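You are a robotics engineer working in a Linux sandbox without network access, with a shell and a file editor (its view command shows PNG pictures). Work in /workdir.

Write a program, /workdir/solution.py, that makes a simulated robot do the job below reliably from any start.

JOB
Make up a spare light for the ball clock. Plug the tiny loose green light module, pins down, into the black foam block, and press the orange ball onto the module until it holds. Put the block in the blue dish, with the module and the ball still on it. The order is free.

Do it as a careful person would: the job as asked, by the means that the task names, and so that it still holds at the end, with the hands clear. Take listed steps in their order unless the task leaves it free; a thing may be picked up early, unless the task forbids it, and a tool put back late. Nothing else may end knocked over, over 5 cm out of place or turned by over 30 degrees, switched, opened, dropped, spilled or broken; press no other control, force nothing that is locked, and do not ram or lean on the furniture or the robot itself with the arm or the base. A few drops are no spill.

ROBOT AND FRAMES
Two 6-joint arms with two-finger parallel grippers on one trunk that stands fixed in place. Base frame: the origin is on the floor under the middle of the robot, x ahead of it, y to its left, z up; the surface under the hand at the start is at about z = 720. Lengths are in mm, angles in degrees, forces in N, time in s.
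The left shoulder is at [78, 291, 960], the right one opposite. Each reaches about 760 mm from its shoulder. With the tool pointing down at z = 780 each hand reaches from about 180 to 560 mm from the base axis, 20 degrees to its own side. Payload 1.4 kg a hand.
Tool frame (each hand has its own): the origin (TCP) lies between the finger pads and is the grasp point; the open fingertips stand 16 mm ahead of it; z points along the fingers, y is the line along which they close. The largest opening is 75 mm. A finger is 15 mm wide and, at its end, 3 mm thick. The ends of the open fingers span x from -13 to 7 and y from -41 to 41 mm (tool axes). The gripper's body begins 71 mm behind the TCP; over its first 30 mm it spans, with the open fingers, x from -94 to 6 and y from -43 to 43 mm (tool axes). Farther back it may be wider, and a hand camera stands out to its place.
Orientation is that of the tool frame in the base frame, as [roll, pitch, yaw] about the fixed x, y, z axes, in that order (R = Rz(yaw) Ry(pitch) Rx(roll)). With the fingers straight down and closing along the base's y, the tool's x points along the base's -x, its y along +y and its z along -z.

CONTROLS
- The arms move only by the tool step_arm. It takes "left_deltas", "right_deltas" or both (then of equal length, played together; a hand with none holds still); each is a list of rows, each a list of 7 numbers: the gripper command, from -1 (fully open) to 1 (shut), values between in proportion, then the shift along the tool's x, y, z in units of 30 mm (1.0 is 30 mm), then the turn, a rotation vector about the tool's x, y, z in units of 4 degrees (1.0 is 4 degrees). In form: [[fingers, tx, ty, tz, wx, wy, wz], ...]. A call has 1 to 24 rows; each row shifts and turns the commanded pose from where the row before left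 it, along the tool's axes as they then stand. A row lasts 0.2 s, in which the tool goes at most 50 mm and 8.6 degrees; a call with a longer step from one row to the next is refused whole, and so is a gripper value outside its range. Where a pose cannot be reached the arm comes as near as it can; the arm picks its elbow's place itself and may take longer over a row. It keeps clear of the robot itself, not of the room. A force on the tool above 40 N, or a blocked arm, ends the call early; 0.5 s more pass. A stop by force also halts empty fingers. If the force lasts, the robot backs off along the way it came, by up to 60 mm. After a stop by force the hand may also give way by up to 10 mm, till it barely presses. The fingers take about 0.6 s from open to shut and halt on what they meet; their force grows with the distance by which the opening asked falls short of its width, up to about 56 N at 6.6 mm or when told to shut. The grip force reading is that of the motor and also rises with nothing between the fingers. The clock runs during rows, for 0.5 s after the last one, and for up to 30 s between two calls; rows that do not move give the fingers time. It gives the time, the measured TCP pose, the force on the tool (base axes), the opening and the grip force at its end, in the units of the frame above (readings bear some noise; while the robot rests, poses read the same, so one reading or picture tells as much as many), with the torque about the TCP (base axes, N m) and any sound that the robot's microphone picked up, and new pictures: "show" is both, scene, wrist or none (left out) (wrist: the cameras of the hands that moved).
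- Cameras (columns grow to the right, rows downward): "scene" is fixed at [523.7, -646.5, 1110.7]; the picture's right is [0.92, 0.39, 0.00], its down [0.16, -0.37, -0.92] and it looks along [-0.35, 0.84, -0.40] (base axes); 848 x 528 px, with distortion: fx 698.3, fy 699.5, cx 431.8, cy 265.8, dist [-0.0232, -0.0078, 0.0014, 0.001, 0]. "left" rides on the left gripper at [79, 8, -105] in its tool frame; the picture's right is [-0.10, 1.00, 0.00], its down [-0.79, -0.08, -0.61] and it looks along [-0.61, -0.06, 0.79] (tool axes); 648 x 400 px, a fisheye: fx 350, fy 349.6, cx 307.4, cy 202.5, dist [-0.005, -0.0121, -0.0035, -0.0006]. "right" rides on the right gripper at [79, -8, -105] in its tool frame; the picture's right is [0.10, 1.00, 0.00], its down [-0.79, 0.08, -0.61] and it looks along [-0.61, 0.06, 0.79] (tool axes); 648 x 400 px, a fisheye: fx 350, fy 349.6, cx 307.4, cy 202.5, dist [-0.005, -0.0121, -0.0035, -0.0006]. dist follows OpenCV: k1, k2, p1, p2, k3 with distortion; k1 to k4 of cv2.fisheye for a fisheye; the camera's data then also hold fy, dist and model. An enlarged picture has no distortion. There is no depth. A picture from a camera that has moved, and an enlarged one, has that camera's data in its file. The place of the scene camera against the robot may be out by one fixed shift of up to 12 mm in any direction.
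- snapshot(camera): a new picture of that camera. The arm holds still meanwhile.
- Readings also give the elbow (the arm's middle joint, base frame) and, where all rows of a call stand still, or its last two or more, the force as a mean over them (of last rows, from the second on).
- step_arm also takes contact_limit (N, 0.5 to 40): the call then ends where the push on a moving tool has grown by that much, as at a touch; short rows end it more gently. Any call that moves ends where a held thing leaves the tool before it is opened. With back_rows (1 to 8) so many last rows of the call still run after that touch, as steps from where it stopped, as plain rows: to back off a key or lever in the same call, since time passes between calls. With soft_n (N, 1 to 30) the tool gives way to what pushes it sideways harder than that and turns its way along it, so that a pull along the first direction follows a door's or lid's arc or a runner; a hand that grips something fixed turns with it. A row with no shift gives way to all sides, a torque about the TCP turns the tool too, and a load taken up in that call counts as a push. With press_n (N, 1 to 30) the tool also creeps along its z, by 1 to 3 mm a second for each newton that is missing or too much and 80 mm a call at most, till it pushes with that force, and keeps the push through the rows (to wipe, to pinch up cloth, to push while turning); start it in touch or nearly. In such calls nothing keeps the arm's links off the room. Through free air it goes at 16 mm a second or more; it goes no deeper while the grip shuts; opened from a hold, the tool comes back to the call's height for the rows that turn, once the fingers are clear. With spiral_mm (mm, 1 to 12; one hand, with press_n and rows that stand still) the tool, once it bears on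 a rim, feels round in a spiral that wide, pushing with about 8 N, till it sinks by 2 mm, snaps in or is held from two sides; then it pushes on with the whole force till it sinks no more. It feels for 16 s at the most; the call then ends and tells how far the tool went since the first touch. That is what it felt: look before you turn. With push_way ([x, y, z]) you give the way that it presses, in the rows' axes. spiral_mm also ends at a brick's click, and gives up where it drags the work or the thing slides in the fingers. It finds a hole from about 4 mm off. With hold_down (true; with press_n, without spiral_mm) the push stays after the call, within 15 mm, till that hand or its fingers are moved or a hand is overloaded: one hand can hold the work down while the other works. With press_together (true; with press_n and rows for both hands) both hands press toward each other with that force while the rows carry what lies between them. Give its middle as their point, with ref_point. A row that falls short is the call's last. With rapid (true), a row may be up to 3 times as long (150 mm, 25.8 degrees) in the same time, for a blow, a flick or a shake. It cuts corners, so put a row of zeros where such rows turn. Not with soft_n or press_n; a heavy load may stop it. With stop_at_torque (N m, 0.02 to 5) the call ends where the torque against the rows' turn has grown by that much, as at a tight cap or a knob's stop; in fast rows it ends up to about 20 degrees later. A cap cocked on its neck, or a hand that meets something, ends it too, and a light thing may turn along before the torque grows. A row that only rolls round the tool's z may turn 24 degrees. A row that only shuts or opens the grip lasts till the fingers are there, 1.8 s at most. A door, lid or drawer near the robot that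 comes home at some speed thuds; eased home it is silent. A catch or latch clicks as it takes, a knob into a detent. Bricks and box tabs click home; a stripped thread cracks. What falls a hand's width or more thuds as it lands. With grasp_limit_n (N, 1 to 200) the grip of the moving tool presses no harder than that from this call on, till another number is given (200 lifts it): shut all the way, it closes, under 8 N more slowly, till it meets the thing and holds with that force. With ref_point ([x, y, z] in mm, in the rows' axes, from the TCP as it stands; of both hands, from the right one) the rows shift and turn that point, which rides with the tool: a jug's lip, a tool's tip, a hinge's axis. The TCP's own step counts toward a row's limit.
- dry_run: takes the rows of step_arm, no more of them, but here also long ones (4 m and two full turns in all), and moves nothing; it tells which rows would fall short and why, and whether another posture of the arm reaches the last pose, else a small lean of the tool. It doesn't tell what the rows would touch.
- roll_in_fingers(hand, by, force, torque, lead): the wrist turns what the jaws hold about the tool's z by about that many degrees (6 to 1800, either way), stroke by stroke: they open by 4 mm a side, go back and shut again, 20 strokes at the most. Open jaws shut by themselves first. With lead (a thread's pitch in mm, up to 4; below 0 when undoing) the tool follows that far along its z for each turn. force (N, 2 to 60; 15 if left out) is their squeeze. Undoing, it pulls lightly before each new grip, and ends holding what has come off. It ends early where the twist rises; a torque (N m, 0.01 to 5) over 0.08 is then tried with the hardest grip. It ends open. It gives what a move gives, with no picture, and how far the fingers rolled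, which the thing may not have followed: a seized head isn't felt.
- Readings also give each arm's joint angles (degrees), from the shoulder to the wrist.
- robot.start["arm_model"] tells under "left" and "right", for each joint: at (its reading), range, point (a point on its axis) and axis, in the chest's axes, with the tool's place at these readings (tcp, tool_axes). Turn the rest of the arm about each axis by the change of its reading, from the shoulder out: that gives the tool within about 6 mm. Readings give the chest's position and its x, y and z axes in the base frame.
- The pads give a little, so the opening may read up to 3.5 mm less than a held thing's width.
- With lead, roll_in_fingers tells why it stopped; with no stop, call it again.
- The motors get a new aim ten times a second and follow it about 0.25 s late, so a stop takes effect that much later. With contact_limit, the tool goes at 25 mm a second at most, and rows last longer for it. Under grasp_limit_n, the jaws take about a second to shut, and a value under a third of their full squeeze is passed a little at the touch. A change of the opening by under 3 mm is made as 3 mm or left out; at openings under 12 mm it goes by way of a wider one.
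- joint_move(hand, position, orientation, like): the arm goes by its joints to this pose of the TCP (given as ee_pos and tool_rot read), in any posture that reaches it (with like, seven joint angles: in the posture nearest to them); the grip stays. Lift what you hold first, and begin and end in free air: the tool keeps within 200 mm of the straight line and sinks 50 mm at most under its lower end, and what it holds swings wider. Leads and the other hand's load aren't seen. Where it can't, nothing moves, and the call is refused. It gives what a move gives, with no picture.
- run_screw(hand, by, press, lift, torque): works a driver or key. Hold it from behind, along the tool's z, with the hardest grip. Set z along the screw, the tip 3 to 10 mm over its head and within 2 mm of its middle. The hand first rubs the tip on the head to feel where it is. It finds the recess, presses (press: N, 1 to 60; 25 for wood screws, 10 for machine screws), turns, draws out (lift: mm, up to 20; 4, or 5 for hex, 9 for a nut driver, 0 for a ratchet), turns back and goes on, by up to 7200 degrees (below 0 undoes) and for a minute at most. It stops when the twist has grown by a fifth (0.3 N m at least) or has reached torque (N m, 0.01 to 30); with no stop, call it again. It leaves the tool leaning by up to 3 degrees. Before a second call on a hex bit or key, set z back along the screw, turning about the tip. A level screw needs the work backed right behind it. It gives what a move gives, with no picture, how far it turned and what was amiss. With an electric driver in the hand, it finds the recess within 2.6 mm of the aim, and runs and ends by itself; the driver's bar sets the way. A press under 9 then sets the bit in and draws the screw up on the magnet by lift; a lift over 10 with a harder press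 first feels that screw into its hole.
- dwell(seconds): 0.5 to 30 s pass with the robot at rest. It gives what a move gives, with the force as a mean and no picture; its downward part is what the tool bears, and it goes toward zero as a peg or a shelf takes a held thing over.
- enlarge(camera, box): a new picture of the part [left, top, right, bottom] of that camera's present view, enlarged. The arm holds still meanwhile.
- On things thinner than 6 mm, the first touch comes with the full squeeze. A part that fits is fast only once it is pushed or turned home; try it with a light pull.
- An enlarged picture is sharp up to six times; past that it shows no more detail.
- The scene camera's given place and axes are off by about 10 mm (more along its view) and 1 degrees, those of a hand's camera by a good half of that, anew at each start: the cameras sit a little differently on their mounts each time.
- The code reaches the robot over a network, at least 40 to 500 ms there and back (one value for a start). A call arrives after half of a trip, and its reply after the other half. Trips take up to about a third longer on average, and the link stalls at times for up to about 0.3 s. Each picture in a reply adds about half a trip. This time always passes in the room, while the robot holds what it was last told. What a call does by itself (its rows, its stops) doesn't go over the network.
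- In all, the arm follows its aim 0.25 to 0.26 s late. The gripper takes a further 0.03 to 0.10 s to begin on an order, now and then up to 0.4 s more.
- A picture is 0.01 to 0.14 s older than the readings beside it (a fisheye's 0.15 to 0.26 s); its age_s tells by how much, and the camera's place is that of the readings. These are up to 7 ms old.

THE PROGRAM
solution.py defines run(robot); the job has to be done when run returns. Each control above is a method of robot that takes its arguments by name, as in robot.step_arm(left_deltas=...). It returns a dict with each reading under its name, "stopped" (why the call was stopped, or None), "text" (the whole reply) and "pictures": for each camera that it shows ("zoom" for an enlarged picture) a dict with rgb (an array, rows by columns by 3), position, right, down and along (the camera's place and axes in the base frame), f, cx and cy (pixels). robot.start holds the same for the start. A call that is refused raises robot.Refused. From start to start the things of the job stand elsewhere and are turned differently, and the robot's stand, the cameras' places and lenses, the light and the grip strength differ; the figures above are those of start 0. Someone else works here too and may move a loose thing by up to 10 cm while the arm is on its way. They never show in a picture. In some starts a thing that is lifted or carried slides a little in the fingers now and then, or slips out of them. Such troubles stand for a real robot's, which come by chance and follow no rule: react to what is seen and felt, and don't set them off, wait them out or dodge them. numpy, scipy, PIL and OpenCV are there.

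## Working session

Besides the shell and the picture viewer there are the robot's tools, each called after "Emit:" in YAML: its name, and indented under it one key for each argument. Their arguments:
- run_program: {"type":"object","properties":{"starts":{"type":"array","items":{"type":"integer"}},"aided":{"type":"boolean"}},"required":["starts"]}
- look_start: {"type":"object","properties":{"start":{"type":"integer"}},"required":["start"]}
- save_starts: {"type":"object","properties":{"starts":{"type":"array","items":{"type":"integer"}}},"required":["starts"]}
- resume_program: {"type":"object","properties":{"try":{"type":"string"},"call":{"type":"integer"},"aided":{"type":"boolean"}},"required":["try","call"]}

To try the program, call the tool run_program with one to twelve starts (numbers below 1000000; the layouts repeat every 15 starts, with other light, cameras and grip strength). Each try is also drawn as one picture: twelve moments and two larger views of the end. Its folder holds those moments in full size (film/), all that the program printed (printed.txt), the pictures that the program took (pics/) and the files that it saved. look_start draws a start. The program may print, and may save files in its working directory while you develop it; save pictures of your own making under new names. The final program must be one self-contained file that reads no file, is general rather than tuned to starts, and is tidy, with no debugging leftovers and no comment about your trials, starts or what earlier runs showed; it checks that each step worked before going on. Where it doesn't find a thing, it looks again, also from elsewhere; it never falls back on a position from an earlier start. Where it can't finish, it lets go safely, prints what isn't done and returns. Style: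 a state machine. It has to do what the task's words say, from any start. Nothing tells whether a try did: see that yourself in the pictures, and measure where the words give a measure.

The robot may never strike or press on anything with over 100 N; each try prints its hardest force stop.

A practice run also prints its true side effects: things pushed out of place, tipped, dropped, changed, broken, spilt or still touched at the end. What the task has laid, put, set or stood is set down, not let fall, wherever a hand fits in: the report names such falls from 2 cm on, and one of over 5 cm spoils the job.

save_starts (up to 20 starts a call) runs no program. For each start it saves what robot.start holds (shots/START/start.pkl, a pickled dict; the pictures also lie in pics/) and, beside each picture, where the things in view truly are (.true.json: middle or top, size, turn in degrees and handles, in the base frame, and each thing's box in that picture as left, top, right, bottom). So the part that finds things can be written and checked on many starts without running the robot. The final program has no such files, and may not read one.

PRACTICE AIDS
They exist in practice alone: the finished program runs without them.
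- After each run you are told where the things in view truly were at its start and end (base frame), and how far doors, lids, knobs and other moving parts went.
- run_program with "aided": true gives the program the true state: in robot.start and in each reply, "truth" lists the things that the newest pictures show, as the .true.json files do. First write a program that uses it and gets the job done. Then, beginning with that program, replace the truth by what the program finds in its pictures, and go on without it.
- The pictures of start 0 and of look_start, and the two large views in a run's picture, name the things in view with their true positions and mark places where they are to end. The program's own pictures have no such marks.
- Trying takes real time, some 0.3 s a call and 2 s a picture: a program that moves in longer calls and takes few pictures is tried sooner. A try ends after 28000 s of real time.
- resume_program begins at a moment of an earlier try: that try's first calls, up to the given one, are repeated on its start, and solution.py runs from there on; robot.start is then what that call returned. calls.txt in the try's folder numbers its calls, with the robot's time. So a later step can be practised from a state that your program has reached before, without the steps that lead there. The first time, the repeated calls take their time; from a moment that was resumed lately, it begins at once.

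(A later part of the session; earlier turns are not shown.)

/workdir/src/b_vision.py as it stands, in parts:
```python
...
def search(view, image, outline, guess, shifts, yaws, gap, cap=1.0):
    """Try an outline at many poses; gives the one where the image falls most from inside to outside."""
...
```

```bash
cd /workdir && cat src/b_vision.py; cat dev/dbg.py dev/tail.py; ls dev; ls runs | tail -30
```

```text
# ---------------------------------------------------------------- outlines
# An outline is an array of short segments that run clockwise round a thing as the camera sees it.

def line(start, end, count, trim=0.1):
    share = np.linspace(trim, 1 - trim, count + 1)[:, None]
    points = np.asarray(start) * (1 - share) + np.asarray(end) * share
    return np.stack([points[:-1], points[1:]], 1)


def circle(middle, radius, count, facing=UP):
    angle = np.linspace(0, -2 * np.pi, count + 1)
    points = radius / np.cos(np.pi / count) * np.column_stack([np.cos(angle), np.sin(angle), 0 * angle])
    points = points @ turn_onto(UP, facing).T + middle
    return np.stack([points[:-1], points[1:]], 1)


def box_outline(size, eye, rounding=0.0, trim=0.08):
    """A box with rounded edges and its origin in the middle of its top."""
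    core = size - 2 * rounding
    corners = np.array([[1, 1, 0], [1, -1, 0], [-1, -1, 0], [-1, 1, 0], [1, 1, 0]]) * core / 2
    ring, sides = [], []
    for start, end in zip(corners[:-1], corners[1:]):
        drop = (rounding + core[2] * (np.dot(eye - start, start + end) > 0)) * UP
        ring += [start - drop, end - drop]
    for start, end in zip(ring, ring[1:] + ring[:1]):
        upright = start[2] != end[2]
        if length(end - start) > 0 and (rounding or not upright):
            offset = rounding * unit(np.cross(eye - start, end - start))
            sides.append(line(start + offset, end + offset, 4 if upright else 14, trim))
    return np.concatenate(sides)


def foam_outline(eye):
    return box_outline(FOAM_SIZE, eye, FOAM_ROUNDING, 0.04)


def board_outline(eye):
    return box_outline(BOARD_SIZE * [1, 1, 0], eye)


def dish_outline(eye):
    return box_outline(DISH_SIZE * [1, 1, 0.8], eye, trim=0.2)


def marks_outline(eye):
    """The module's white marks: four rings round its holes and the far side of the lamp's collar."""
    parts = []
    for signs in ((1, 1), (1, -1), (-1, -1), (-1, 1)):
        middle = np.append(np.multiply(signs, RING_PLACE), 0)
        parts += [circle(middle, RING_RADIUS, 16), circle(middle, RING_HOLE, 8)[:, ::-1]]
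    collar = circle(COLLAR_HEIGHT * UP, COLLAR_RADIUS, 32)
    return np.concatenate(parts + [collar[collar[:, 0, :2] @ eye[:2] < 0]])


def ball_outline(eye, squash=1.0):
    """A ball, squashed along its y to that share of its width."""
    radii = BALL_RADIUS * np.array([1, squash, 1])
    share = 1 / length(eye / radii) ** 2
    return circle(eye / radii * share, np.sqrt(1 - share), 72, unit(eye / radii)) * radii


def fingers_outline(opening):
    parts = []
    for side in (1, -1):
        corners = ((FINGER + [0, opening / 2, 0]) * [1, side, 1])[::-side]
        for start, end in zip(corners[:-1], corners[1:]):
            parts.append(line(start, end, 2 + int(length(end - start) / 3), 0.12))
    return np.concatenate(parts)


@dataclass(frozen=True)
class Thing:
    name: str
    height: float                # of its origin over what it lies on
    radius: float
    symmetry: float              # the turn after which it looks the same
    likeness: Callable           # 0 to 1, from redness, blueness and brightness against the bench's
    outline: Callable
    sharp_outline: Callable
    contrast: tuple              # weights of log red, green and blue that are high inside it; none: any change counts
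    grain: float                 # the size of the sharp outline's finest detail
    tilt_slack: float = 2.0
    least_support: float = 0.6   # the share of the sharp outline that has to lie on edges


def foam_likeness(red, blue, bright):
    return ramp(red, -0.15, -0.3) * ramp(red, -0.85, -0.7) * ramp(blue, 0.1, 0.25) * ramp(bright, 0.4, 0.1)


def module_likeness(red, blue, bright):
    green_or_white = np.maximum(ramp(red + blue, -0.15, -0.3), ramp(bright, -0.1, 0.2))
    return ramp(red, -0.18, -0.33) * ramp(blue, 0.6, 0.45) * green_or_white


def ball_likeness(red, blue, bright):
    return ramp(red - blue, 0.15, 0.35) * ramp(red, -0.1, 0.05)


def dish_likeness(red, blue, bright):
    return ramp(red, -0.2, -0.45) * ramp(blue, 0.2, 0.45)


FOAM = Thing("foam block", FOAM_SIZE[2], 32, 180, foam_likeness, foam_outline, foam_outline, (-1, 0, 0.85), 1.0,
             least_support=0.75)
MODULE = Thing("light module", BOARD_SIZE[2], 19, 180, module_likeness, board_outline, marks_outline, (0.5, 0, 0.5), 0.4,
               tilt_slack=5.0)
BALL = Thing("ball", BALL_RADIUS, 22, 10, ball_likeness, ball_outline, ball_outline, (), 0.4, tilt_slack=0.01)
DISH = Thing("dish", DISH_SIZE[2], 62, 90, dish_likeness, dish_outline, dish_outline, (-1, 0, 0.7), 1.0)


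# ---------------------------------------------------------------- vision

class View:
    """One picture with its camera's model and pose."""

    def __init__(self, picture, pose=None):
        self.rgb = np.asarray(picture["rgb"])
        self.log = np.log(cv2.GaussianBlur(self.rgb.astype(np.float32), (0, 0), 0.8) + 10)
        self.pose = pose or Pose(picture["position"],
                                 np.column_stack([picture[axis] for axis in ("right", "down", "along")]))
        self.focal = np.array([picture["f"], picture.get("fy", picture["f"])])
        self.middle = np.array([picture["cx"], picture["cy"]])
        self.fisheye, self.dist = picture.get("model") == "fisheye", picture.get("dist")
        self.clear = np.ones(self.rgb.shape[:2], np.float32)

    def project(self, points):
        local = (np.asarray(points, float) - self.pose.at) @ self.pose.axes
        xy = local[..., :2] / np.maximum(local[..., 2:], 1.0)
        square = np.sum(xy * xy, axis=-1, keepdims=True) + 1e-12
        if self.fisheye:
            angle = np.arctan(np.sqrt(square))
            xy = xy / np.sqrt(square) * angle * np.polyval([*self.dist[::-1], 1], angle ** 2)
        elif self.dist is not None:
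            xy = xy * np.polyval([self.dist[4], self.dist[1], self.dist[0], 1], np.minimum(square, 1.5))
        return xy * self.focal + self.middle

    def ray_to(self, point):
        return unit(point - self.pose.at)

    def at_height(self, point, height):
        """Put a measured point at its known height, trusting its distance more than its direction."""
        ray = self.ray_to(point)
        way = UP - 0.9 * ray[2] * ray
        return point + way * (height - point[2]) / way[2]

    def scale_at(self, point):
        return self.focal[0] / length(point - self.pose.at)

    def contour(self, outline, pose):
        return pose(outline(pose.inverse()(self.pose.at))[:, 0])

    def hide(self, points, margin=1.5):
        """Rule out the part of the picture that this polygon covers."""
        corners = [self.project(points).round().astype(np.int32)]
        cv2.fillPoly(self.clear, corners, 0)
        cv2.polylines(self.clear, corners, True, 0, 1 + int(2 * margin * self.scale_at(points.mean(0))))

    def shows(self, pixels):
        return sample(self.clear, pixels, cv2.BORDER_CONSTANT) > 0.99

    def shade(self, contrast):
        return self.log @ np.float32(contrast) if contrast else 3 * (self.log - cv2.GaussianBlur(self.log, (0, 0), 4))

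    def tints(self):
        """Redness, blueness and brightness of each pixel against the bench's own."""
        tints = self.log @ np.float32([[1, 0, 1 / 3], [-1, -1, 1 / 3], [0, 1, 1 / 3]])
        points = bench_grid(0, 10)
        pixels = self.project(points)
        bench = sample(tints, pixels)[self.shows(pixels)]
        bench = bench[bench[:, 0] >= np.percentile(bench[:, 0], 30)]
        return np.moveaxis(tints - np.median(bench, 0), -1, 0)


def sample(image, pixels, border=cv2.BORDER_REPLICATE):
    grid = np.float32(pixels if pixels.ndim == 3 else pixels[None])
    values = cv2.remap(image, grid, None, cv2.INTER_LINEAR, borderMode=border)
    return values if pixels.ndim == 3 else values[0]


def fall_of(image, inside, outside):
    return np.linalg.norm(inside - outside, axis=-1) if image.ndim == 3 else inside - outside


def bench_grid(height, step):
    y, x = np.meshgrid(np.arange(*BENCH_Y, step), np.arange(*BENCH_X, step))
    return np.stack([x, y, np.full(x.shape, BENCH_Z + height)], -1)


def outward(ends):
    return unit((ends[:, 1] - ends[:, 0])[:, ::-1] * [1, -1])


def search(view, image, outline, guess, shifts, yaws, gap, cap=1.0):
    """Try an outline at many poses; gives the one where the image falls most from inside to outside."""
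    best = (guess, -np.inf)
    for yaw in yaws:
        pose = guess.moved(0, yaw * UP)
        segments = pose(outline(pose.inverse()(view.pose.at))[::2])
        step = outward(view.project(segments)) * max(1.5, gap * view.scale_at(pose.at))
        pixels = view.project(segments.mean(1) + shifts[:, None])
        fall = np.clip(fall_of(image, sample(image, pixels - step), sample(image, pixels + step)) / cap, -1, 1)
        shown = view.shows(pixels)
        scores = (fall * shown).sum(1) / np.maximum(shown.sum(1), 0.8 * shown.sum(1).max() + 1)
        if scores.max() > best[1]:
            best = (pose.moved(shifts[scores.argmax()]), float(scores.max()))
    return best


def find_edges(view, image, segments, reach):
    """For each segment, the steepest fall of the image within so many pixels across it."""
    ends = view.project(segments)
    middle, normal = ends.mean(1), outward(ends)
    steps = np.arange(-reach - 1.5, reach + 1.6, 0.5)
    across = middle[:, None] + steps[:, None] * normal[:, None]
    along = (ends[:, 1] - ends[:, 0])[:, None]
    profile = np.mean([sample(image, across + share * along) for share in np.linspace(-0.4, 0.4, 7)], 0)
    fall, steps = fall_of(image, profile[:, :-4], profile[:, 4:]), steps[2:-2]
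    peak = 1 + np.argmax((fall * (1 - 0.3 * (steps / reach) ** 2))[:, 1:-1], 1)
    before, top, after = (fall[np.arange(len(peak)), peak + k] for k in (-1, 0, 1))
    offset = steps[peak] + np.clip(0.25 * (after - before) / np.maximum(2 * top - before - after, 1e-6), -1, 1)
    shown = view.shows(middle)
    return middle + offset[:, None] * normal, normal, shown, shown & (top > 0.04)


def fit(view, image, outline, guess, slack, reaches):
    """Pull an outline onto the image's edges; `slack` is the guess's doubt in shift and turn.

    Gives the pose and the share of the outline that lies on an edge."""
    change, scale = np.zeros(6), view.scale_at(guess.at)
    for reach in reaches:
        pose = guess.moved(change[:3], change[3:])
        segments = outline(pose.inverse()(view.pose.at))
        reach = max(2.0, reach * scale)
        edges, normal, shown, found = find_edges(view, image, pose(segments), reach)

        def misses(x):
            return np.sum((view.project(guess.moved(x[:3], x[3:])(segments.mean(1))) - edges) * normal, 1)

        def residuals(x):
            miss = misses(x)[found] / (reach / 5)
            return np.append(np.sign(miss) * np.sqrt(np.log1p(miss ** 2)), 2 * x / slack)

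        change = least_squares(residuals, change, x_scale=slack, diff_step=None, max_nfev=25).x
    on_edge = found & (np.abs(misses(change)) < max(1.0, 0.2 * scale))
    return guess.moved(change[:3], change[3:]), on_edge.sum() / max(shown.sum(), 0.35 * len(shown))


def spot(view, thing, near=None, base=0.0):
    """Look for a thing in a wide picture by its colour and outline.

    Gives a score and the likely poses for each patch that may be the thing, the best first."""
    likeness = np.float32(thing.likeness(*view.tints()))
    points = bench_grid(base + thing.height, 2)
    pixels = view.project(points)
    plan = sample(likeness, pixels) * view.shows(pixels)
    blob = cv2.GaussianBlur(plan, (0, 0), thing.radius / 5) - cv2.GaussianBlur(plan, (0, 0), thing.radius / 2)
    peaks = (blob > 0.12) & (blob == cv2.dilate(blob, np.ones((15, 15))))
    if near is not None:
        peaks &= apart(points, near) < 150
    step, slack, hits = thing.radius / 16, np.array([9, 9, 9, thing.tilt_slack / 2, thing.tilt_slack / 2, 9]), []
    for point in points[peaks][np.argsort(-blob[peaks])[:5]]:
        shifts = lattice((6 * step, step), (6 * step, step), (12, 12)) @ [[1, 0, 0], [0, 1, 0], view.ray_to(point)]
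        poses = [search(view, likeness, thing.outline, Pose(point), shifts, np.arange(0, thing.symmetry, 10), 2.5 * step)[0]]
        if thing is FOAM:
            poses.append(search(view, likeness, thing.outline, Pose(point), shifts, [poses[0].yaw + 90], 2.5 * step)[0])
        poses = [fit(view, likeness, thing.outline, pose, slack, (3 * step, step))[0] for pose in poses]
        _, score = search(view, likeness, thing.outline, poses[0], np.zeros((1, 3)), [0], 2.5 * step)
        shown = view.shows(view.project(view.contour(thing.outline, poses[0]))).mean()
        hits.append((score * min(1.0, 0.2 + shown), poses))
    return sorted((hit for hit in hits if hit[0] > 0.5), key=lambda hit: -hit[0])


def measure(view, thing, guesses):
    """Fit a thing's sharp outline in an enlarged picture; gives its pose, or None."""
    image, outline, grain = view.shade(thing.contrast), thing.sharp_outline, thing.grain
    shifts = lattice((18 * grain, grain), (18 * grain, grain), (12, 4)) @ turn_onto(UP, -view.ray_to(guesses[0].at)).T
    yaws = np.arange(-9, 10, 3) if thing.symmetry > 10 else [0]
    starts = [search(view, image, outline, guess, shifts, yaws, 1.1 * grain, 0.5)[0] for guess in guesses] + guesses
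    slack = np.array([9, 9, 9, thing.tilt_slack, thing.tilt_slack, 9 if len(yaws) > 1 else thing.tilt_slack])
    fits = [fit(view, image, outline, start, slack, grain * np.array([1.8, 1.2, 0.7, 0.45])) for start in starts]
    pose, support = max(fits, key=lambda result: result[1])
    DEBUG(view, thing, outline, pose, support)
    return pose if support > thing.least_support else None


class Camera:
    def __init__(self, robot, name):
        self.robot, self.name = robot, name

    def view_of(self, picture):
        return View(picture)

    def snapshot(self):
        return self.view_of(self.robot.snapshot(camera=self.name)["pictures"][self.name])

    def enlargement(self, point, radius):
        wide = self.view_of(self.robot.start["pictures"][self.name])
        size = np.array(wide.rgb.shape[1::-1])
        half = np.clip(radius * wide.scale_at(point), 45, 190)
        middle = np.clip(wide.project(point), half, size - half)
        box = [int(edge) for edge in (*(middle - half), *(middle + half))]
        return self.robot.enlarge(camera=self.name, box=box)["pictures"]["zoom"]

    def zoom(self, point, radius):
        return self.view_of(self.enlargement(point, radius))


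np.set_printoptions(precision=1,suppress=True,linewidth=200)
_N=[0]; _F=[]; _T={}; _O=open('trace.txt','w',buffering=1)
def NOTE(*a): print(*a,file=_O)
def DEBUG(v,th,outline,pose,sup):
    im=cv2.cvtColor((255*(v.rgb/255.)**.7).astype('u1'),cv2.COLOR_RGB2BGR)
    uv=v.project(pose(outline(pose.inverse()(v.pose.at))).mean(1))
    for p,s in zip(uv,v.shows(uv)):
        if np.abs(p).max()<5000: cv2.circle(im,(int(p[0]*16),int(p[1]*16)),28,(255,0,255) if s else (0,255,255),-1,cv2.LINE_AA,4)
    _N[0]+=1; _F.append((cv2.imencode('.png',v.rgb)[1],v.pose.at,v.pose.axes,v.focal,v.middle,cv2.imencode('.png',v.clear.astype('u1'))[1],th.name,pose.at,pose.axes,sup)); cv2.imwrite(f'fit_{_N[0]:03d}.jpg',im)
    NOTE(f'   fit{_N[0]} {th.name} sup {sup:.2f} at {pose.at} yaw {pose.yaw:.1f} tilt {pose.tilt:.1f}')
def TRUE(r):
    for o in r.get('truth') or []:
        if o['centre'][0]<690 and o['name'] in ('black foam block','light module from the foam block','ping pong ball','blue dish'):
            s=(o['centre'],o.get('yaw'),o.get('tilt'))
            if _T.get(o['name'])!=s: NOTE('      TRUE',o['name'][:12],*s,o.get('foot_top_z'))
            _T[o['name']]=s
def TRACE(h,rows,options):
    r=h.reply
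    extra={k:v for k,v in r.items() if not k.startswith(('left_','right_','chest','truth','pict','text','time','stopped')) and 'joints allow' not in k}
    NOTE(f" {h.name[0]} t{r['time']} n{len(list(rows.values())[0])} at{h.pose.at} lead{h.command.at-h.pose.at} Fz{h.reading('wrist_force')[2]} w{h.opening} g{h.reading('gripper_force')}",options or '',r['stopped'] or '',extra or '')
    TRUE(r)
_run=run
def run(robot):
    for s in ('left','right'):
        if s not in robot.start['pictures']: robot.start['pictures'][s]=robot.snapshot(camera=s)['pictures'][s]
    TRUE(robot.start)
    try: _run(robot)
    finally:
        import pickle; pickle.dump(_F,open('fits.pkl','wb'))
a.png
base0.py
col.py
dbg.py
ds.py
e1.py
e10.py
e11.py
e2.py
e3.py
e4.py
e5.py
e5h.py
e6.py
e7.py
e8.py
e9.py
fing.py
holds.py
kin.py
m_left.png
m_right.png
m_scene.png
mods.pkl
mont.py
moves.py
o1.txt
o2.txt
off.py
slides.py
sub.py
sum.py
sups.py
sysid.pkl
sysid.py
t1.py
t10.py
t2.py
t3.pkl
t3.py
t4.py
t5.pkl
t5.py
t6.py
t7.py
t8.py
t9.pkl
t9.py
t_ba.py
t_coarse.py
t_fine.py
t_k.py
tail.py
vis0.py
041_start108
041_start109
041_start110
041_start111
042_start100
043_start100
043_start101
043_start104
043_start107
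043_start11
044_start100
045_start100
046_start100
046_start104
046_start11
046_start16
046_start22
047_start100
048_start100
048_start104
048_start112
048_start113
048_start114
048_start115
048_start116
048_start117
048_start118
048_start119
048_start120
048_start121
```

```bash
cd /workdir && grep -n "STATE" runs/048_start115/trace.txt | head -40; ls runs/048_start115 | head -20; cat runs/048_start115/printed.txt
```

```text
5:STATE SURVEY
25:STATE FETCH_FOAM
59:STATE SURVEY
76:STATE PICK_PART
96:STATE BRING_PART
114:STATE PRESS_PART
131:STATE PULL_PART
139:STATE LEAVE_PART
154:STATE SURVEY
172:STATE PICK_PART
193:STATE BRING_PART
215:STATE PRESS_PART
231:STATE PULL_PART
240:STATE PRESS_PART
265:STATE PULL_PART
274:STATE PRESS_PART
321:STATE PULL_PART
330:STATE PRESS_PART
361:STATE PULL_PART
370:STATE PRESS_PART
392:STATE PULL_PART
401:STATE PRESS_PART
422:STATE PULL_PART
431:STATE PRESS_PART
477:STATE PULL_PART
486:STATE PRESS_PART
509:STATE PULL_PART
518:STATE PRESS_PART
557:STATE PULL_PART
566:STATE PRESS_PART
589:STATE RECOVER
592:STATE BRING_PART
623:STATE PRESS_PART
645:STATE PULL_PART
652:STATE PRESS_PART
674:STATE PULL_PART
681:STATE PRESS_PART
703:STATE PULL_PART
712:STATE PRESS_PART
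735:STATE PULL_PART
calls.txt
film
film.png
fit_001.jpg
fit_002.jpg
fit_003.jpg
fit_004.jpg
fit_005.jpg
fit_006.jpg
fit_007.jpg
fit_008.jpg
fit_009.jpg
fit_010.jpg
fit_011.jpg
fit_012.jpg
fit_013.jpg
fit_014.jpg
fit_015.jpg
fit_016.jpg
fit_017.jpg
PRESS_PART: row 1 steps farther than a row can; nothing moved
PRESS_PART: a pose is out of the left hand's reach
PULL_PART: the ball does not go home
PRESS_PART: a pose is out of the left hand's reach
PULL_PART: the ball does not go home
Not done: the ball is not on the module; the block is not in the dish.
```

```bash
cd /workdir && cat dev/sum.py dev/holds.py dev/slides.py; cat exp.sh; cat dev/e11.py
```

```text
import re,glob,sys
for d in sorted(sum([glob.glob('/workdir/runs/'+p) for p in sys.argv[1:]],[])):
    o=[]
    for l in open(d+'/trace.txt'):
        l=re.sub(r'\s+',' ',l).strip()
        if l.startswith('STATE'):
            s=l.split()[1]
            if s not in('SURVEY','PULL_PART','LEAVE_PART'): o.append(('\n  ' if s[:4] in('PICK','FETC') else '')+s.replace('_PART',''))
        elif l.startswith('slant'): o.append('s'+l[6:])
        elif l.startswith('gap'):
            v=[float(x) for x in l[5:-1].split()]
            if v[2]<5: o.append('(%.1f %.1f %.1f)'%tuple(v))
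        elif l.startswith('pull'): o.append('pull'+(l.split()[-1] if 'None' in l else '%.0f'%float(l[6:-1].split()[2])))
        elif l.startswith('check'): o.append(l)
        if 'heard' in l: o.append(re.search(r"'heard': '(.+?)'",l)[1].upper())
        if 'left the tool' in l: o.append('OUT')
    print(d.split('/')[-1],*o)
import re,glob,sys
for d in sorted(sum([glob.glob('/workdir/runs/'+p) for p in sys.argv[1:]],[])):
    o=[];last='';st=''
    for l in open(d+'/trace.txt'):
        l=re.sub(r'\s+',' ',l).strip()
        if l.startswith('fit'): last=l
        if l.startswith('STATE'): st=l
        if l.startswith('hold') and 'module' in last and ('PRESS' in st or 'PULL' in st):
            o.append(l[6:].split(']')[0].split()[2])
        if l.startswith('gap') and 'PRESS' in st:
            v=[float(x) for x in l[5:-1].split()]
            if v[2]<5.0: o.append('g%.1f'%v[2])
        if l.startswith('pull') and 'None' not in l: o.append('P'+l[6:-1].split()[2])
        if 'heard' in l: o.append(re.search(r"'heard': '(.+?)'",l)[1].upper())
        if 'LEAVE' in l: break
        m=re.search(r' w(\S+) g(\S+)',l)
        if m and 'PRESS' in st: g=m[2]
    print(d.split('/')[-1],g,*o)
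import re,glob,sys,numpy as np
for d in sorted(sum([glob.glob('/workdir/runs/'+p) for p in sys.argv[1:]],[])):
    last=None;state=None;t=0;out=[]
    for l in open(d+'/trace.txt'):
        if l.startswith('STATE'):
            state=l.split()[1]
            if state.startswith('PICK'): last=None
        m=re.match(r' ([lr]) t(\S+)',l)
        if m: t=m[2]
        if 'left the tool' in l: out.append(f'OUT {state} {t} {nm}')
        m=re.match(r'\s+fit\d+ (.+) sup',l)
        if m and m[1]!='foam block' and m[1]!='dish': n0=m[1][:5]
        m=re.match(r'hold \[(.+?)\] \[(.+?)\]',l)
        if m:
            h=np.array(m[1].split(),float); nm=n0
            if last is not None and np.linalg.norm(h-last)>1.3: out.append(f'{state} {t} {nm} {np.round(h-last,1)}')
            last=h
    print(d[-12:],*out,sep=' | ')
#!/bin/bash
cd /workdir; cat src/a_head.py dev/dbg.py src/b_vision.py src/c_hand.py src/d_job.py "$@" dev/tail.py > solution.py; python -m py_compile solution.py
def run(robot):
    J=Job(robot); h=J.hand=J.hands[1]
    J.places[BALL]=Pose([576.5,7.7,731.9]); at=J.places[BALL].at
    for slant in (25,30,35,40,45):
        path=[]
        for end in at, np.array([304.7,-85.9,at[2]]):
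            pose, ahead = J.grasp_pose(BALL, slant, end), turn(h.facing(end) * UP)[:, 0]
            path += [pose @ Pose([0, 0, -90]), pose.moved(10 * ahead + 40 * UP), pose.moved(-10 * ahead)]
        print(slant, robot.dry_run(**h.rows(path)[0])["text"][:330])
    for b in (20,45):
      for slant in range(-20,51,10):
        ok=[r for r in range(180,720,20) if h.reaches([Pose(h.shoulder*[1,1,0]+turn(b*UP)[:,0]*r+z*UP,pointing(b,slant)) for z in (790,745)])]
        print(b,slant,ok[:1],ok[-1:],len(ok))
```

```bash
cd /workdir && sed -n 172,330p runs/048_start115/trace.txt | cut -c1-170 | grep -v "fit[0-9]"
```

```text
STATE PICK_PART
 r t130.9 n6 at[ 218.2 -330.7  949.7] lead[-3.2  0.7  0.3] Fz1.3 w38.1 g0.0   
 r t131.8 n0 at[ 216.6 -330.1  950. ] lead[-1.6  0.1  0. ] Fz1.8 w38.1 g0.1   
slant 25
 l t136.7 n15 at[526.5  32.3 830.5] lead[-2.3 -1.3 -6.6] Fz0.4 w38.5 g0.0   
slant 35
 l t140.2 n4 at[556.4  13.9 795.5] lead[-3.1  0.3 -9.2] Fz2.3 w38.5 g0.1   
 l t142.4 n3 at[556.3  13.9 795.3] lead[-3.   0.3 -9. ] Fz1.4 w58.3 g0.0   
 l t144.2 n5 at[558.4  14.1 773.9] lead[ 2.1 -1.  -4.4] Fz1.6 w58.3 g0.0   
 l t145.3 n2 at[559.7  10.3 774.7] lead[-0.5 -1.6 -4.7] Fz1.2 w58.3 g0.0   
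 l t147.8 n6 at[572.1   4.9 754.6] lead[-0.6  0.4 -6.2] Fz1.2 w58.3 g0.1   
 l t149.0 n2 at[571.4   2.4 755. ] lead[-1.6 -0.6 -6.6] Fz1.8 w58.3 g0.1   
 l t150.3 n3 at[572.5   5.1 749.4] lead[ 2.  -0.2 -5.1] Fz2.4 w58.3 g0.1   
 l t151.5 n2 at[574.2   1.6 750.2] lead[-1.1 -1.2 -5.6] Fz0.7 w58.3 g0.0   
 l t154.4 n5 at[574.3   1.3 748.9] lead[-1.2 -0.9 -4.3] Fz0.8 w35.9 g4.4 {'grasp_limit_n': 7}  
      TRUE ping pong ba [580.0, 9.0, 740.0] -90.0 0 [720.0, 760.0]
hold [-4.6  0.   3.2] [-0.  0.  0.]
STATE BRING_PART
 l t157.4 n9 at[572.8   3.1 773. ] lead[ 4.1 -3.3 13.9] Fz-2.3 w35.9 g4.5   
      TRUE ping pong ba [577.0, 10.0, 761.0] -92.0 4 [740.0, 783.0]
 l t161.1 n15 at[439.5 127.9 774.3] lead[ 2.3 -0.8  4.7] Fz-1.8 w35.0 g6.5   
      TRUE ping pong ba [443.0, 132.0, 762.0] -89.0 5 [740.0, 784.0]
hold [-0.9  0.   6.8] [-0.  0.  0.]
 l t164.3 n3 at[439.6 127.1 784.5] lead[ 2.8 -0.5  5.3] Fz-4.2 w35.0 g6.1   
      TRUE ping pong ba [443.0, 132.0, 772.0] -89.0 5 [750.0, 794.0]
 l t166.7 n5 at[464.9 172.3 785.4] lead[ 3.   0.9 -1.3] Fz-0.6 w38.7 g6.9   
      TRUE ping pong ba [468.0, 175.0, 774.0] -82.0 6 [752.0, 796.0]
 l t167.8 n2 at[464.6 172.3 785.4] lead[3.3 0.9 0.5] Fz-0.5 w38.9 g8.2   
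 l t169.3 n4 at[466.  173.6 778.5] lead[ 1.1  1.1 -4.8] Fz2.5 w38.9 g7.8   
      TRUE ping pong ba [469.0, 176.0, 767.0] -82.0 6 [745.0, 790.0]
 l t171.1 n5 at[465.8 173.3 777.7] lead[ 1.3  1.4 -4. ] Fz1.8 w38.5 g20.5 {'grasp_limit_n': 25}  
      TRUE ping pong ba [469.0, 176.0, 767.0] -82.0 5 [744.0, 789.0]
hold [-0.6  0.1  6.4] [-0.  0.  0.]
gap [-1.1 -2.6 15. ]
STATE PRESS_PART
 l t173.0 n3 at[465.5 174.9 773.4] lead[-0.8  2.6 -5.3] Fz1.5 w38.5 g20.5   
      TRUE ping pong ba [469.0, 178.0, 762.0] -81.0 5 [740.0, 785.0]
 l t174.2 n2 at[466.3 175.6 773.3] lead[ 1.1  1.5 -3.7] Fz2.1 w38.5 g20.9   
hold [-0.5  0.1  6.4] [-0.  0.  0.]
gap [-1.5 -0.6 10.6]
 l t176.3 n4 at[467.4 175.8 764.1] lead[-5.4  3.  -9.8] Fz3.8 w38.5 g21.0   
      TRUE black foam b [474.0, 179.0, 724.0] -51.0 0 [720.0, 728.0]
      TRUE light module [474.0, 179.0, 732.0] -51.0 0 [728.0, 736.0]
      TRUE ping pong ba [471.0, 179.0, 753.0] -81.0 6 [731.0, 776.0]
hold [-0.4  0.1  6.4] [-0.  0.  0.]
gap [-2.2 -1.2  1.9]
STATE PULL_PART
 l t179.1 n7 at[466.3 175.2 778.5] lead[ 4.2 -0.3  7.4] Fz-2.6 w38.5 g20.8   
      TRUE black foam b [472.0, 180.0, 724.0] -51.0 0 [720.0, 728.0]
      TRUE light module [472.0, 180.0, 732.0] -51.0 0 [728.0, 736.0]
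      TRUE ping pong ba [469.0, 179.0, 766.0] -81.0 5 [744.0, 789.0]
hold [-0.5  0.1  6.3] [-0.  0.  0.]
pull [-2.5 -0.5 14.9]
STATE PRESS_PART
 l t181.4 n5 at[466.4 175.9 771.4] lead[ 0.5  2.5 -4. ] Fz1.3 w38.5 g21.4   
      TRUE ping pong ba [469.0, 179.0, 760.0] -81.0 5 [738.0, 783.0]
 l t182.8 n3 at[469.7 176.  773.7] lead[ 1.4  1.6 -1.9] Fz1.6 w38.5 g21.3   
      TRUE ping pong ba [473.0, 179.0, 762.0] -81.0 5 [740.0, 785.0]
hold [-0.6  0.   6.4] [-0.  0.  0.]
gap [ 1.3 -0.6 10.8]
 l t185.2 n5 at[469.2 176.3 764.1] lead[-5.7  3.8 -9.6] Fz2.3 w38.5 g20.8   
      TRUE black foam b [474.0, 180.0, 724.0] -51.0 0 [720.0, 728.0]
      TRUE light module [474.0, 180.0, 732.0] -51.0 0 [728.0, 736.0]
      TRUE ping pong ba [473.0, 179.0, 753.0] -81.0 6 [731.0, 776.0]
hold [-0.4  0.1  6.3] [-0.  0.  0.]
gap [-0.7 -0.1  1.9]
 l t191.3 n24 at[473.5 175.4 762.7] lead[-22.2   7.1 -20.5] Fz5.4 w38.5 g20.5   
      TRUE black foam b [475.0, 180.0, 723.0] -51.0 0 [719.0, 728.0]
      TRUE light module [475.0, 180.0, 731.0] -51.0 0 [727.0, 735.0]
      TRUE ping pong ba [478.0, 179.0, 753.0] -82.0 9 [729.0, 777.0]
hold [-0.5  0.1  5.7] [-0.  0.  0.]
gap [ 2.4 -0.2  2.1]
STATE PULL_PART
 l t194.6 n10 at[471.8 175.4 777.5] lead[ 4.8 -0.9  6.9] Fz-2.5 w38.5 g21.2   
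      TRUE black foam b [467.0, 182.0, 724.0] -51.0 0 [720.0, 728.0]
      TRUE light module [467.0, 182.0, 732.0] -51.0 0 [728.0, 736.0]
      TRUE ping pong ba [475.0, 180.0, 766.0] -82.0 9 [742.0, 790.0]
hold [-0.7  0.   5.8] [-0.  0.  0.]
pull [ 8.4 -2.8 14.1]
STATE PRESS_PART
 l t196.9 n5 at[470.2 177.3 771.5] lead[-2.1  1.2 -5.6] Fz2.0 w38.5 g20.7   
      TRUE ping pong ba [473.0, 180.0, 761.0] -82.0 9 [737.0, 785.0]
hold [-0.7  0.   5.7] [-0.  0.  0.]
gap [ 7.4 -0.   9.5]
 l t199.1 n4 at[466.5 178.7 763.3] lead[-8.3  3.8 -9.6] Fz3.3 w38.5 g20.9   
      TRUE black foam b [469.0, 182.0, 724.0] -51.0 0 [720.0, 728.0]
      TRUE light module [469.0, 182.0, 732.0] -51.0 0 [728.0, 736.0]
      TRUE ping pong ba [470.0, 182.0, 753.0] -82.0 8 [730.0, 777.0]
hold [-0.4  0.1  5.6] [-0.  0.  0.]
gap [ 1.1 -0.3  2.2]
 l t205.2 n24 at[460.7 180.2 762.6] lead[-23.2   8.4 -22.6] Fz5.0 w38.5 g20.9   
      TRUE black foam b [464.0, 185.0, 724.0] -52.0 0 [719.0, 728.0]
      TRUE light module [464.0, 185.0, 732.0] -52.0 0 [728.0, 736.0]
      TRUE ping pong ba [465.0, 184.0, 753.0] -82.0 8 [730.0, 776.0]
hold [-0.3  0.   5.5] [-0.  0.  0.]
gap [ 1.3 -0.7  2.1]
 l t211.4 n24 at[462.3 183.1 762.6] lead[-25.5   9.4 -22.8] Fz4.5 w38.5 g20.6   
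      TRUE black foam b [465.0, 188.0, 723.0] -52.0 0 [719.0, 728.0]
      TRUE light module [465.0, 188.0, 731.0] -52.0 0 [727.0, 735.0]
      TRUE ping pong ba [467.0, 187.0, 753.0] -82.0 9 [729.0, 777.0]
hold [-0.2  0.   5.3] [-0.  0.  0.]
gap [ 2.  -0.5  2.2]
 l t217.5 n24 at[455.7 183.7 762.5] lead[-23.    6.5 -22.7] Fz6.2 w38.5 g20.9   
      TRUE black foam b [458.0, 189.0, 724.0] -52.0 0 [719.0, 728.0]
      TRUE light module [458.0, 189.0, 732.0] -52.0 0 [728.0, 736.0]
      TRUE ping pong ba [460.0, 187.0, 753.0] -81.0 10 [729.0, 777.0]
hold [-0.2 -0.   5.3] [-0.  0.  0.]
gap [ 1.8 -0.8  2.3]
 l t223.7 n24 at[450.9 188.  762.2] lead[-23.1   6.6 -22.2] Fz5.3 w38.5 g20.5   
      TRUE black foam b [453.0, 193.0, 724.0] -52.0 0 [719.0, 728.0]
      TRUE light module [453.0, 193.0, 732.0] -52.0 0 [728.0, 736.0]
      TRUE ping pong ba [455.0, 192.0, 753.0] -82.0 10 [729.0, 778.0]
hold [-0.1 -0.   5.2] [-0.  0.  0.]
gap [ 2.  -0.7  2.3]
STATE PULL_PART
 l t227.0 n10 at[449.1 188.6 777.9] lead[ 5.  -1.5  5.5] Fz-2.6 w38.5 g21.0   
      TRUE black foam b [445.0, 196.0, 724.0] -52.0 0 [720.0, 728.0]
      TRUE light module [445.0, 196.0, 732.0] -52.0 0 [728.0, 736.0]
      TRUE ping pong ba [452.0, 193.0, 767.0] -82.0 11 [742.0, 791.0]
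hold [-0.4  0.   5.5] [-0.  0.  0.]
pull [ 7.1 -3.  15. ]
STATE PRESS_PART
```

```bash
cd /workdir && python dev/sum.py '048_*' '041_*' | grep -v start115 | cut -c1-330
```

```text
041_start100 
  FETCH_FOAM s20 
  PICK s0 BRING PRESS (-1.1 0.3 -0.3) SNAP POP pull15 PRESS (0.4 -0.1 0.4) pull13 PRESS (0.0 -0.1 -0.3) SNAP POP pull14 PRESS (-1.0 0.0 -0.4) SNAP POP pull14 PRESS (-0.6 -1.0 -0.3) SNAP POP pull15 PRESS (0.7 -1.0 -0.3) SNAP POP pull13 PRESS (0.4 0.1 -0.3) SNAP POP pull14 PRESS (-0.8 -0.2 -0.2) pull-0 
  FETCH_FOAM s15 
  PICK s25 RECOVER PUT_BACK 
  FETCH_FOAM s0 
  PICK s30 BRING PRESS (-0.9 -0.3 1.5) SNAP (0.1 0.2 -0.2) pull-0 
  PICK_LIGHT s0 PUT_IN_DISH CHECK check [-1. 1.3 2.2]
041_start101 
  PICK s0 BRING PRESS (-0.3 -1.1 4.8) SNAP (-0.6 -0.1 0.2) pull0 
  PICK s10 BRING RECOVER pullNone BRING RECOVER PUT_BACK 
  PICK s10 BRING PRESS (-0.8 -0.2 1.4) SNAP (-0.1 0.1 -0.4) pull-0 
  PICK_LIGHT s20 PUT_IN_DISH CHECK check [ 1.7 -1.9 -0.6]
041_start102 
  FETCH_FOAM s15 
  PICK s0 BRING PRESS SNAP (-0.0 -0.0 -0.1) pull-0 
  PICK s5 BRING PRESS (-1.1 0.2 1.5) SNAP (-0.4 -0.2 -0.4) pull0 
  PICK_LIGHT s0 PUT_IN_DISH CHECK check [-0.7 -0.1 -0.6]
041_start103 
  FETCH_FOAM s0 
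  PICK s0 BRING OUT RECOVER PUT_BACK 
  FETCH_FOAM s0 
  PICK s0 BRING PRESS SNAP (-1.0 0.3 0.5) pull-0 
  PICK s20 BRING PRESS (-2.3 0.3 1.5) pull15 PRESS (-2.0 0.1 1.6) SNAP (-1.4 -0.5 -0.9) pull-1 
  PICK_LIGHT s0 PUT_IN_DISH CHECK check [-1. -0.6 -0.5]
041_start104 
  FETCH_FOAM s5 
  PICK s0 BRING PRESS (-2.3 1.8 -0.9) pull15 PRESS SNAP (-1.1 -0.5 -0.7) pull-1 
  PICK s30 BRING RECOVER pullNone BRING RECOVER PUT_BACK 
  PICK s30 BRING PRESS (-1.4 0.2 1.6) SNAP (-0.2 0.0 -0.4) pull-0 
  PICK_LIGHT s0 PUT_IN_DISH CHECK check [-3. 0.6 -0.8]
041_start105 
  PICK s0 BRING PRESS SNAP (-0.8 0.2 0.4) pull0 
  FETCH_FOAM s0 
  PICK s15 BRING PRESS (-1.4 -0.1 1.7) SNAP (-0.5 0.0 -0.1) pull0 
  PICK_LIGHT s0 PUT_IN_DISH CHECK check [-0.8 -0.9 -0.5]
041_start106 
  FETCH_FOAM s5 
  PICK s0 BRING PRESS SNAP (-1.3 -0.2 0.1) pull0 
  PICK s15 BRING PRESS (-2.7 0.4 4.1) pull14 PRESS (-1.0 0.5 1.5) SNAP (-0.1 0.3 -0.4) pull1 
  PICK_LIGHT s0 PUT_IN_DISH CHECK check [-2.5 -4.4 0.1]
041_start107 
  FETCH_FOAM s5 
  PICK s0 s0 BRING OUT RECOVER PUT_BACK 
  FETCH_FOAM s0 
  PICK s0 BRING PRESS SNAP (-1.5 -0.1 0.8) pull1 
  PICK s5 BRING PRESS (-0.9 0.1 1.8) SNAP (-0.4 -1.1 -0.1) pull0 
  PICK_LIGHT s0 PUT_IN_DISH RECOVER PUT_BACK 
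  PICK_LIGHT s0 PUT_IN_DISH RECOVER PUT_BACK 
  PICK_LIGHT s0 PUT_IN_DISH RECOVER PUT_BACK 
  PICK_LIGHT s0 PUT_IN_DISH RECOVER PUT_BACK 
  PICK_LIGHT s0 PUT_IN_DISH RECOVER PUT_BACK 
  PICK_LIGHT s0 PUT_IN_DISH RECOVER PUT_BACK 
  PICK_LIGHT s0 PUT_IN_DISH RECOVER PUT_BACK 
  PICK_LIGHT s0 PUT_IN_DISH RECOVER PUT_BACK 
  PICK_LIGHT s0 PUT_IN_DISH RECOVER PUT_BACK 
  PICK_LIGHT s0 PUT_IN_DISH RECOVER PUT_BACK 
  PICK_LIGHT s0 PUT_IN_DISH RECOVER PUT_BACK 
  PICK_LIGHT s0 PUT_IN_DISH
041_start108 
  FETCH_FOAM s0 
  PICK s0 BRING PRESS SNAP (-0.5 -0.4 -0.4) pull-0 
  PICK s15 BRING PRESS (-1.6 -0.6 2.0) SNAP (-0.9 -1.5 -0.2) pull0 
  PICK_LIGHT s0 PUT_IN_DISH CHECK check [-1.9 -0.5 0.6]
041_start109 
  FETCH_FOAM s10 s0 
  PICK s0 BRING PRESS SNAP (-0.1 0.1 -0.0) pull0 
  PICK s5 BRING PRESS (-1.3 0.2 1.7) SNAP (-0.3 -0.2 -0.2) pull1 
  PICK_LIGHT s0 PUT_IN_DISH CHECK check [ 2.5 -2.7 -0.2]
041_start110 
  FETCH_FOAM s10 
  PICK s0 s0 BRING PRESS SNAP (-1.8 -0.2 -0.3) pull0 
  PICK s25 BRING PRESS (-0.4 0.1 1.5) SNAP (0.0 -0.0 -0.2) pull0 
  PICK_LIGHT s0 PUT_IN_DISH CHECK check [-1.1 -1.1 -0.5]
041_start111 
  FETCH_FOAM s5 
  PICK s0 BRING PRESS SNAP (-0.6 0.8 -0.3) pull-0 
  PICK s20 BRING PRESS (-1.3 -0.2 2.0) SNAP (-0.2 0.0 -0.4) pull-0 
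  PICK_LIGHT s0 PUT_IN_DISH CHECK check [-0.4 -0.3 -0.5]
048_start100 
  FETCH_FOAM s10 s10 s20 s20 
  PICK s0 s0 BRING PRESS SNAP (-1.3 -0.2 -0.4) pull-0 
  PICK s35 s35 BRING PRESS (-1.1 0.4 1.6) SNAP (-0.7 0.6 -0.1) pull0 
  PICK_LIGHT s0 s0 PUT_IN_DISH CHECK check [-0.7 0.4 -0.6]
048_start104 
  FETCH_FOAM s0 s0 
  PICK s0 s0 BRING PRESS SNAP (-1.8 1.0 -0.6) pull-0 
  PICK s25 s30 BRING PRESS (-1.3 0.2 1.6) SNAP (0.0 0.0 -0.2) pull-0 
  PICK_LIGHT s0 s0 PUT_IN_DISH CHECK check [-0.3 1.4 -1. ]
048_start112 
  FETCH_FOAM s0 s0 
  PICK s0 s0 BRING PRESS SNAP (-1.1 0.2 0.5) pull1 
  FETCH_FOAM s0 s0 
  PICK s20 s20 BRING PRESS (-1.0 0.2 1.4) SNAP (0.0 -0.3 -0.2) pull0 
  PICK_LIGHT s0 s0 PUT_IN_DISH CHECK check [ 2.9 -0.8 -0.9]
048_start113 
  FETCH_FOAM s5 s5 
  PICK s0 s0 BRING OUT RECOVER PUT_BACK 
  FETCH_FOAM s0 s0 
  PICK s0 s0 BRING pull18 PRESS SNAP (-1.0 0.1 -0.0) pull0 
  PICK s20 s20 BRING PRESS (-1.7 -0.0 1.7) RECOVER BRING pull17 PRESS (-1.5 -0.8 1.8) RECOVER PUT_BACK 
  FETCH_FOAM s0 s0 
  PICK s20 s25 BRING PRESS (-1.4 -0.6 1.7) SNAP (-0.5 -1.2 -0.5) pull-0 
  PICK_LIGHT s25 s25 PUT_IN_DISH CHECK check [ 1.6 -1. 0.4]
048_start114 
  FETCH_FOAM s15 s15 s20 s20 
  PICK s0 s0 BRING PRESS SNAP (-0.3 -0.2 0.9) pull1 
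  PICK s15 s15 BRING PRESS (-1.4 0.3 1.5) SNAP (-0.3 0.5 -0.4) pull0 
  PICK_LIGHT s0 s0 PUT_IN_DISH CHECK check [-1.5 -1.3 -0.5]
  FETCH_FOAM s5 s10 
  PICK s0 s0 BRING PRESS SNAP (-1.2 0.5 0.9) pull1 
  PICK s25 s35 BRING PRESS (-2.2 -1.2 1.9) pull15 PRESS (-0.7 -0.1 1.9) (2.4 -0.2 2.1) pull14 PRESS (1.1 -0.3 2.2) (1.3 -0.7 2.1) (2.0 -0.5 2.2) (1.8 -0.8 2.3) (2.0 -0.7 2.3) pull15 PRESS (1.8 -1.2 2.2) (2.2 -0.9 2.2) pull16 PRESS (2.0 -1.1 2.2) pull17 PRESS (-2.6 2.1 4.6) pull19 PRESS (-1.6 0.4 4.8) (-1.5 0.6 4.8) (1.6 0.7 4.7)
  FETCH_FOAM s0 s0 
  PICK s30 s30 BRING PRESS (-2.7 0.7 4.4) pull15 PRESS (-1.1 0.5 4.6) (1.5 -0.0 4.6) (2.8 0.4 4.6) pull14 PRESS (-0.4 -1.0 4.5) (2.3 -0.8 4.6) pull14 PRESS (2.2 -0.3 4.5) pull16 PRESS (1.4 0.1 4.6) (4.9 0.2 4.2) pull15 PRESS (1.6 -0.9 4.6) (8.2 -1.3 3.1) pull17 PRESS (1.5 -1.4 4.6) (7.7 -1.8 3.4) pull16 PRESS (3.2 -0.4 4.4) pull
  FETCH_FOAM s0 s0 
  PICK s25 s30 BRING PRESS (-3.7 0.9 4.3) pull17 PRESS (-1.2 1.8 4.3) pull16 PRESS (0.2 -0.1 4.5) (1.2 0.1 4.4) (2.3 0.5 4.4) pull16 PRESS (3.1 0.7 4.3) pull18 PRESS (-1.5 -0.7 4.5) (4.1 -0.5 4.2) pull17 PRESS (0.7 -0.8 4.6) (12.2 -1.0 1.1) pullNone PRESS (3.9 -1.4 4.2) pull19 PRESS (-1.3 0.1 4.5) (0.7 -0.3 4.7) (4.6 -0.4 4.1) p
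048_start116 
  PICK s0 s0 s0 s0 BRING PRESS SNAP (-0.8 -0.5 0.4) pull0 
  PICK s10 s10 BRING PRESS (-0.9 -0.4 1.4) SNAP (-0.1 0.5 -0.4) pull-1 
  PICK_LIGHT s25 s25 PUT_IN_DISH CHECK check [ 1. -2.5 -0.2]
048_start117 
  FETCH_FOAM s15 s15 
  PICK s5 s0 BRING PRESS SNAP (0.6 0.3 0.4) pull-0 
  PICK s5 s5 BRING PRESS (-1.0 0.7 1.4) SNAP (-0.3 0.5 -0.5) pull-0 
  PICK_LIGHT s0 s0 PUT_IN_DISH CHECK check [-2.1 0.4 -0.4]
048_start118 
  FETCH_FOAM s5 s0 
  PICK s0 s0 BRING PRESS SNAP (-0.0 0.8 0.2) pull-0 
  PICK s20 s20 BRING PRESS (-2.8 0.2 3.8) pull14 PRESS (-0.9 0.4 1.2) SNAP (-0.1 -0.1 -0.7) pull-1 
  PICK_LIGHT s0 s0 PUT_IN_DISH CHECK check [-0.6 -0. -0.7]
048_start119 
  FETCH_FOAM s10 s5 
  PICK s0 s0 BRING pullNone PRESS SNAP (-1.7 0.6 -0.2) pull0 
  PICK s40 s30 BRING PRESS (-1.7 -0.5 1.7) SNAP (-0.5 0.1 -0.2) pull0 
  PICK_LIGHT s0 s0 PUT_IN_DISH CHECK check [ 0.1 1.4 -1. ]
048_start120 
  PICK s0 s0 RECOVER PUT_BACK 
  PICK s-15 RECOVER PUT_BACK 
  PICK s-15 RECOVER PUT_BACK 
  PICK s-15 RECOVER PUT_BACK 
  PICK s-15
048_start121 
  FETCH_FOAM s5 s5 
  PICK s0 s0 BRING PRESS SNAP (-1.7 -0.3 -0.3) pull0 
  PICK s20 s20 BRING PRESS (-4.9 0.7 4.0) pull15 PRESS (-0.9 -0.3 1.3) SNAP (0.2 0.1 -0.5) pull0 
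  PICK_LIGHT s0 s0 PUT_IN_DISH CHECK check [-2.9 -4. -0. ]
```

```bash
cd /workdir && cat > dev/balls.py <<'E'
import re,glob,sys
for d in sorted(sum([glob.glob('/workdir/runs/'+p) for p in sys.argv[1:]],[])):
    o=[];on=False;last='';lw=None;st='';ball=False
    for l in open(d+'/trace.txt'):
        l=re.sub(r'\s+',' ',l).strip()
        if l.startswith('fit'): last=l
        if l.startswith('STATE'):
            st=l.split()[1]
            if st in('SURVEY',): on=False
            if on: o.append(st[:4])
        m=re.search(r' w(\S+) g(\S+)',l)
        if m: cur=(float(m[1]),float(m[2]))
        if l.startswith('hold') and ' ball ' in last and st=='PICK_PART': on=True; o.append('\n   '); lw=None; lh=None; lt=None
        if on:
            if lw is None or abs(cur[0]-lw[0])>0.35 or abs(cur[1]-lw[1])>3: o.append('w%.1f/%.0f'%cur); lw=cur
            if l.startswith('hold'):
                h=[float(x) for x in l[6:].split(']')[0].split()]
                if lh is None or max(abs(a-b) for a,b in zip(h,lh))>0.6: o.append('h(%.1f %.1f)'%(h[0],h[2])); lh=h
            if 'TRUE ping' in l:
                t=l.split(']')[1].split()[1]
                if t!=lt: o.append('T'+t); lt=t
            if 'snap' in l: o.append('SNAP')
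    print(d.split('/')[-1],*o[:70])
E
python dev/balls.py '048_*' '046_*' '043_*'
```

```text
043_start100 
    w34.2/9 h(-3.9 2.4) BRIN T1 w39.0/8 T0 T1 T2 T7 T10 w38.7/21 T11 RECO T12 BRIN T13 T16 T17 T15 T16 T15 T16 T15 PRES T19 T17 T19 PULL T20 PRES T19 T18 PULL PRES T20 T24 h(-3.8 1.6) PULL PRES T25 T24 PULL PRES T25 T23 T41 PULL T42 PRES T41 RECO PUT_ T42 T43 w57.0/0 T45 
    w34.6/7 h(-2.2 3.6) BRIN T46 T44 h(-2.6 4.2) T42 T44 T42 T41 T42 w32.3/22
043_start101 
    w36.0/4 h(-4.2 2.4) BRIN T1 w39.2/11 w39.4/6 w39.0/22 PRES SNAP T0 PULL LEAV T1 w57.0/0 T0
043_start104 
    w35.7/4 h(-2.4 4.1) BRIN T1 w32.3/24 PRES T0 PULL PRES T1 RECO T2 BRIN T1 w38.4/30 T2 w38.8/27 T1 T2 PRES T1 T0 PULL PRES T2 T1 T0 SNAP PULL h(-2.0 3.4) LEAV T1 T0 w56.6/0
043_start107 
    w34.8/7 h(-1.5 2.5) BRIN T1 T2 h(-0.8 2.0) w38.8/8 T4 w38.7/22 h(-0.6 3.6) PRES SNAP h(-1.3 2.4) PULL LEAV T5 w56.7/0 T0
043_start11 
    w35.5/5 h(-3.8 1.9) BRIN T3 w39.0/8 w39.0/23 h(-3.6 1.1) PRES SNAP T2 PULL LEAV T3 w57.0/0 T0
046_start100
046_start104
046_start11
046_start16
046_start22
048_start100 
    w34.6/8 h(-6.3 3.2) BRIN T1 w39.0/9 T2 w38.7/22 PRES T1 SNAP PULL LEAV T2 w57.0/0 T0
048_start104 
    w34.6/8 h(-2.9 4.1) BRIN T1 w38.8/8 w38.8/24 PRES T0 SNAP T1 PULL LEAV T0 T1 w56.6/0 T0
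048_start112 
    w34.7/8 h(-4.6 1.4) BRIN T1 w39.0/8 T0 w39.4/8 w38.6/23 PRES w39.0/22 w38.6/22 SNAP T1 h(-4.3 -0.2) PULL LEAV w56.6/0 T0
048_start113 
    w35.9/4 h(-4.6 2.0) BRIN T0 w35.1/7 T1 h(-4.9 3.0) w38.9/7 w38.6/23 PRES h(-4.3 2.3) RECO BRIN PRES RECO PUT_ T5 w56.7/0 T0 
    w34.3/8 h(-1.7 3.0) BRIN T2 T4 w38.9/9 T3 w38.6/21 PRES SNAP PULL LEAV w56.7/0 T0
048_start114 
    w34.7/8 h(-4.9 1.5) BRIN T0 T1 T2 w39.1/9 T1 T0 w38.8/21 PRES T1 T0 SNAP PULL T1 LEAV T0 w56.7/0
048_start115 
    w35.9/4 h(-4.6 3.2) BRIN T4 w35.0/6 T5 h(-0.9 6.8) w38.7/7 T6 w38.5/20 T5 PRES T6 PULL T5 PRES T6 T9 h(-0.5 5.7) PULL PRES T8 T9 T10 PULL T11 PRES T12 T11 PULL PRES T12 PULL PRES T11 PULL PRES T12 T11 T21 h(-0.4 4.5) T28 h(-0.7 3.9) T53 h(-1.3 2.5) PULL T54 PRES T55 T56 T55 T54 PULL T53 PRES T55 T54 T63 h(-1.8 1.7) T69 h(-2.0 1.0) PULL T70 PRES T71 T69 RECO BRIN T68
048_start116 
    w35.0/6 h(-2.7 3.7) BRIN T1 w38.9/9 T2 T1 w38.8/23 PRES SNAP PULL LEAV T2 T1 w56.8/0 T0
048_start117 
    w34.2/9 h(-4.4 0.9) BRIN w35.4/5 T1 w39.0/10 w38.7/25 PRES SNAP PULL LEAV w56.7/0 T0
048_start118 
    w35.4/5 h(-1.9 3.6) BRIN T1 w38.8/8 w38.6/22 PRES PULL PRES SNAP h(-1.4 3.0) PULL LEAV w56.6/0 T0
048_start119 
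    w35.7/4 h(-3.3 3.8) BRIN T1 T0 w38.9/12 w39.1/8 w38.6/23 PRES T1 SNAP T0 PULL LEAV w56.7/0
048_start120
048_start121 
    w34.8/7 h(-3.6 3.5) BRIN T0 T1 w39.0/9 w38.8/24 T0 PRES PULL T1 PRES T0 T1 SNAP PULL LEAV T0 w56.8/0
```

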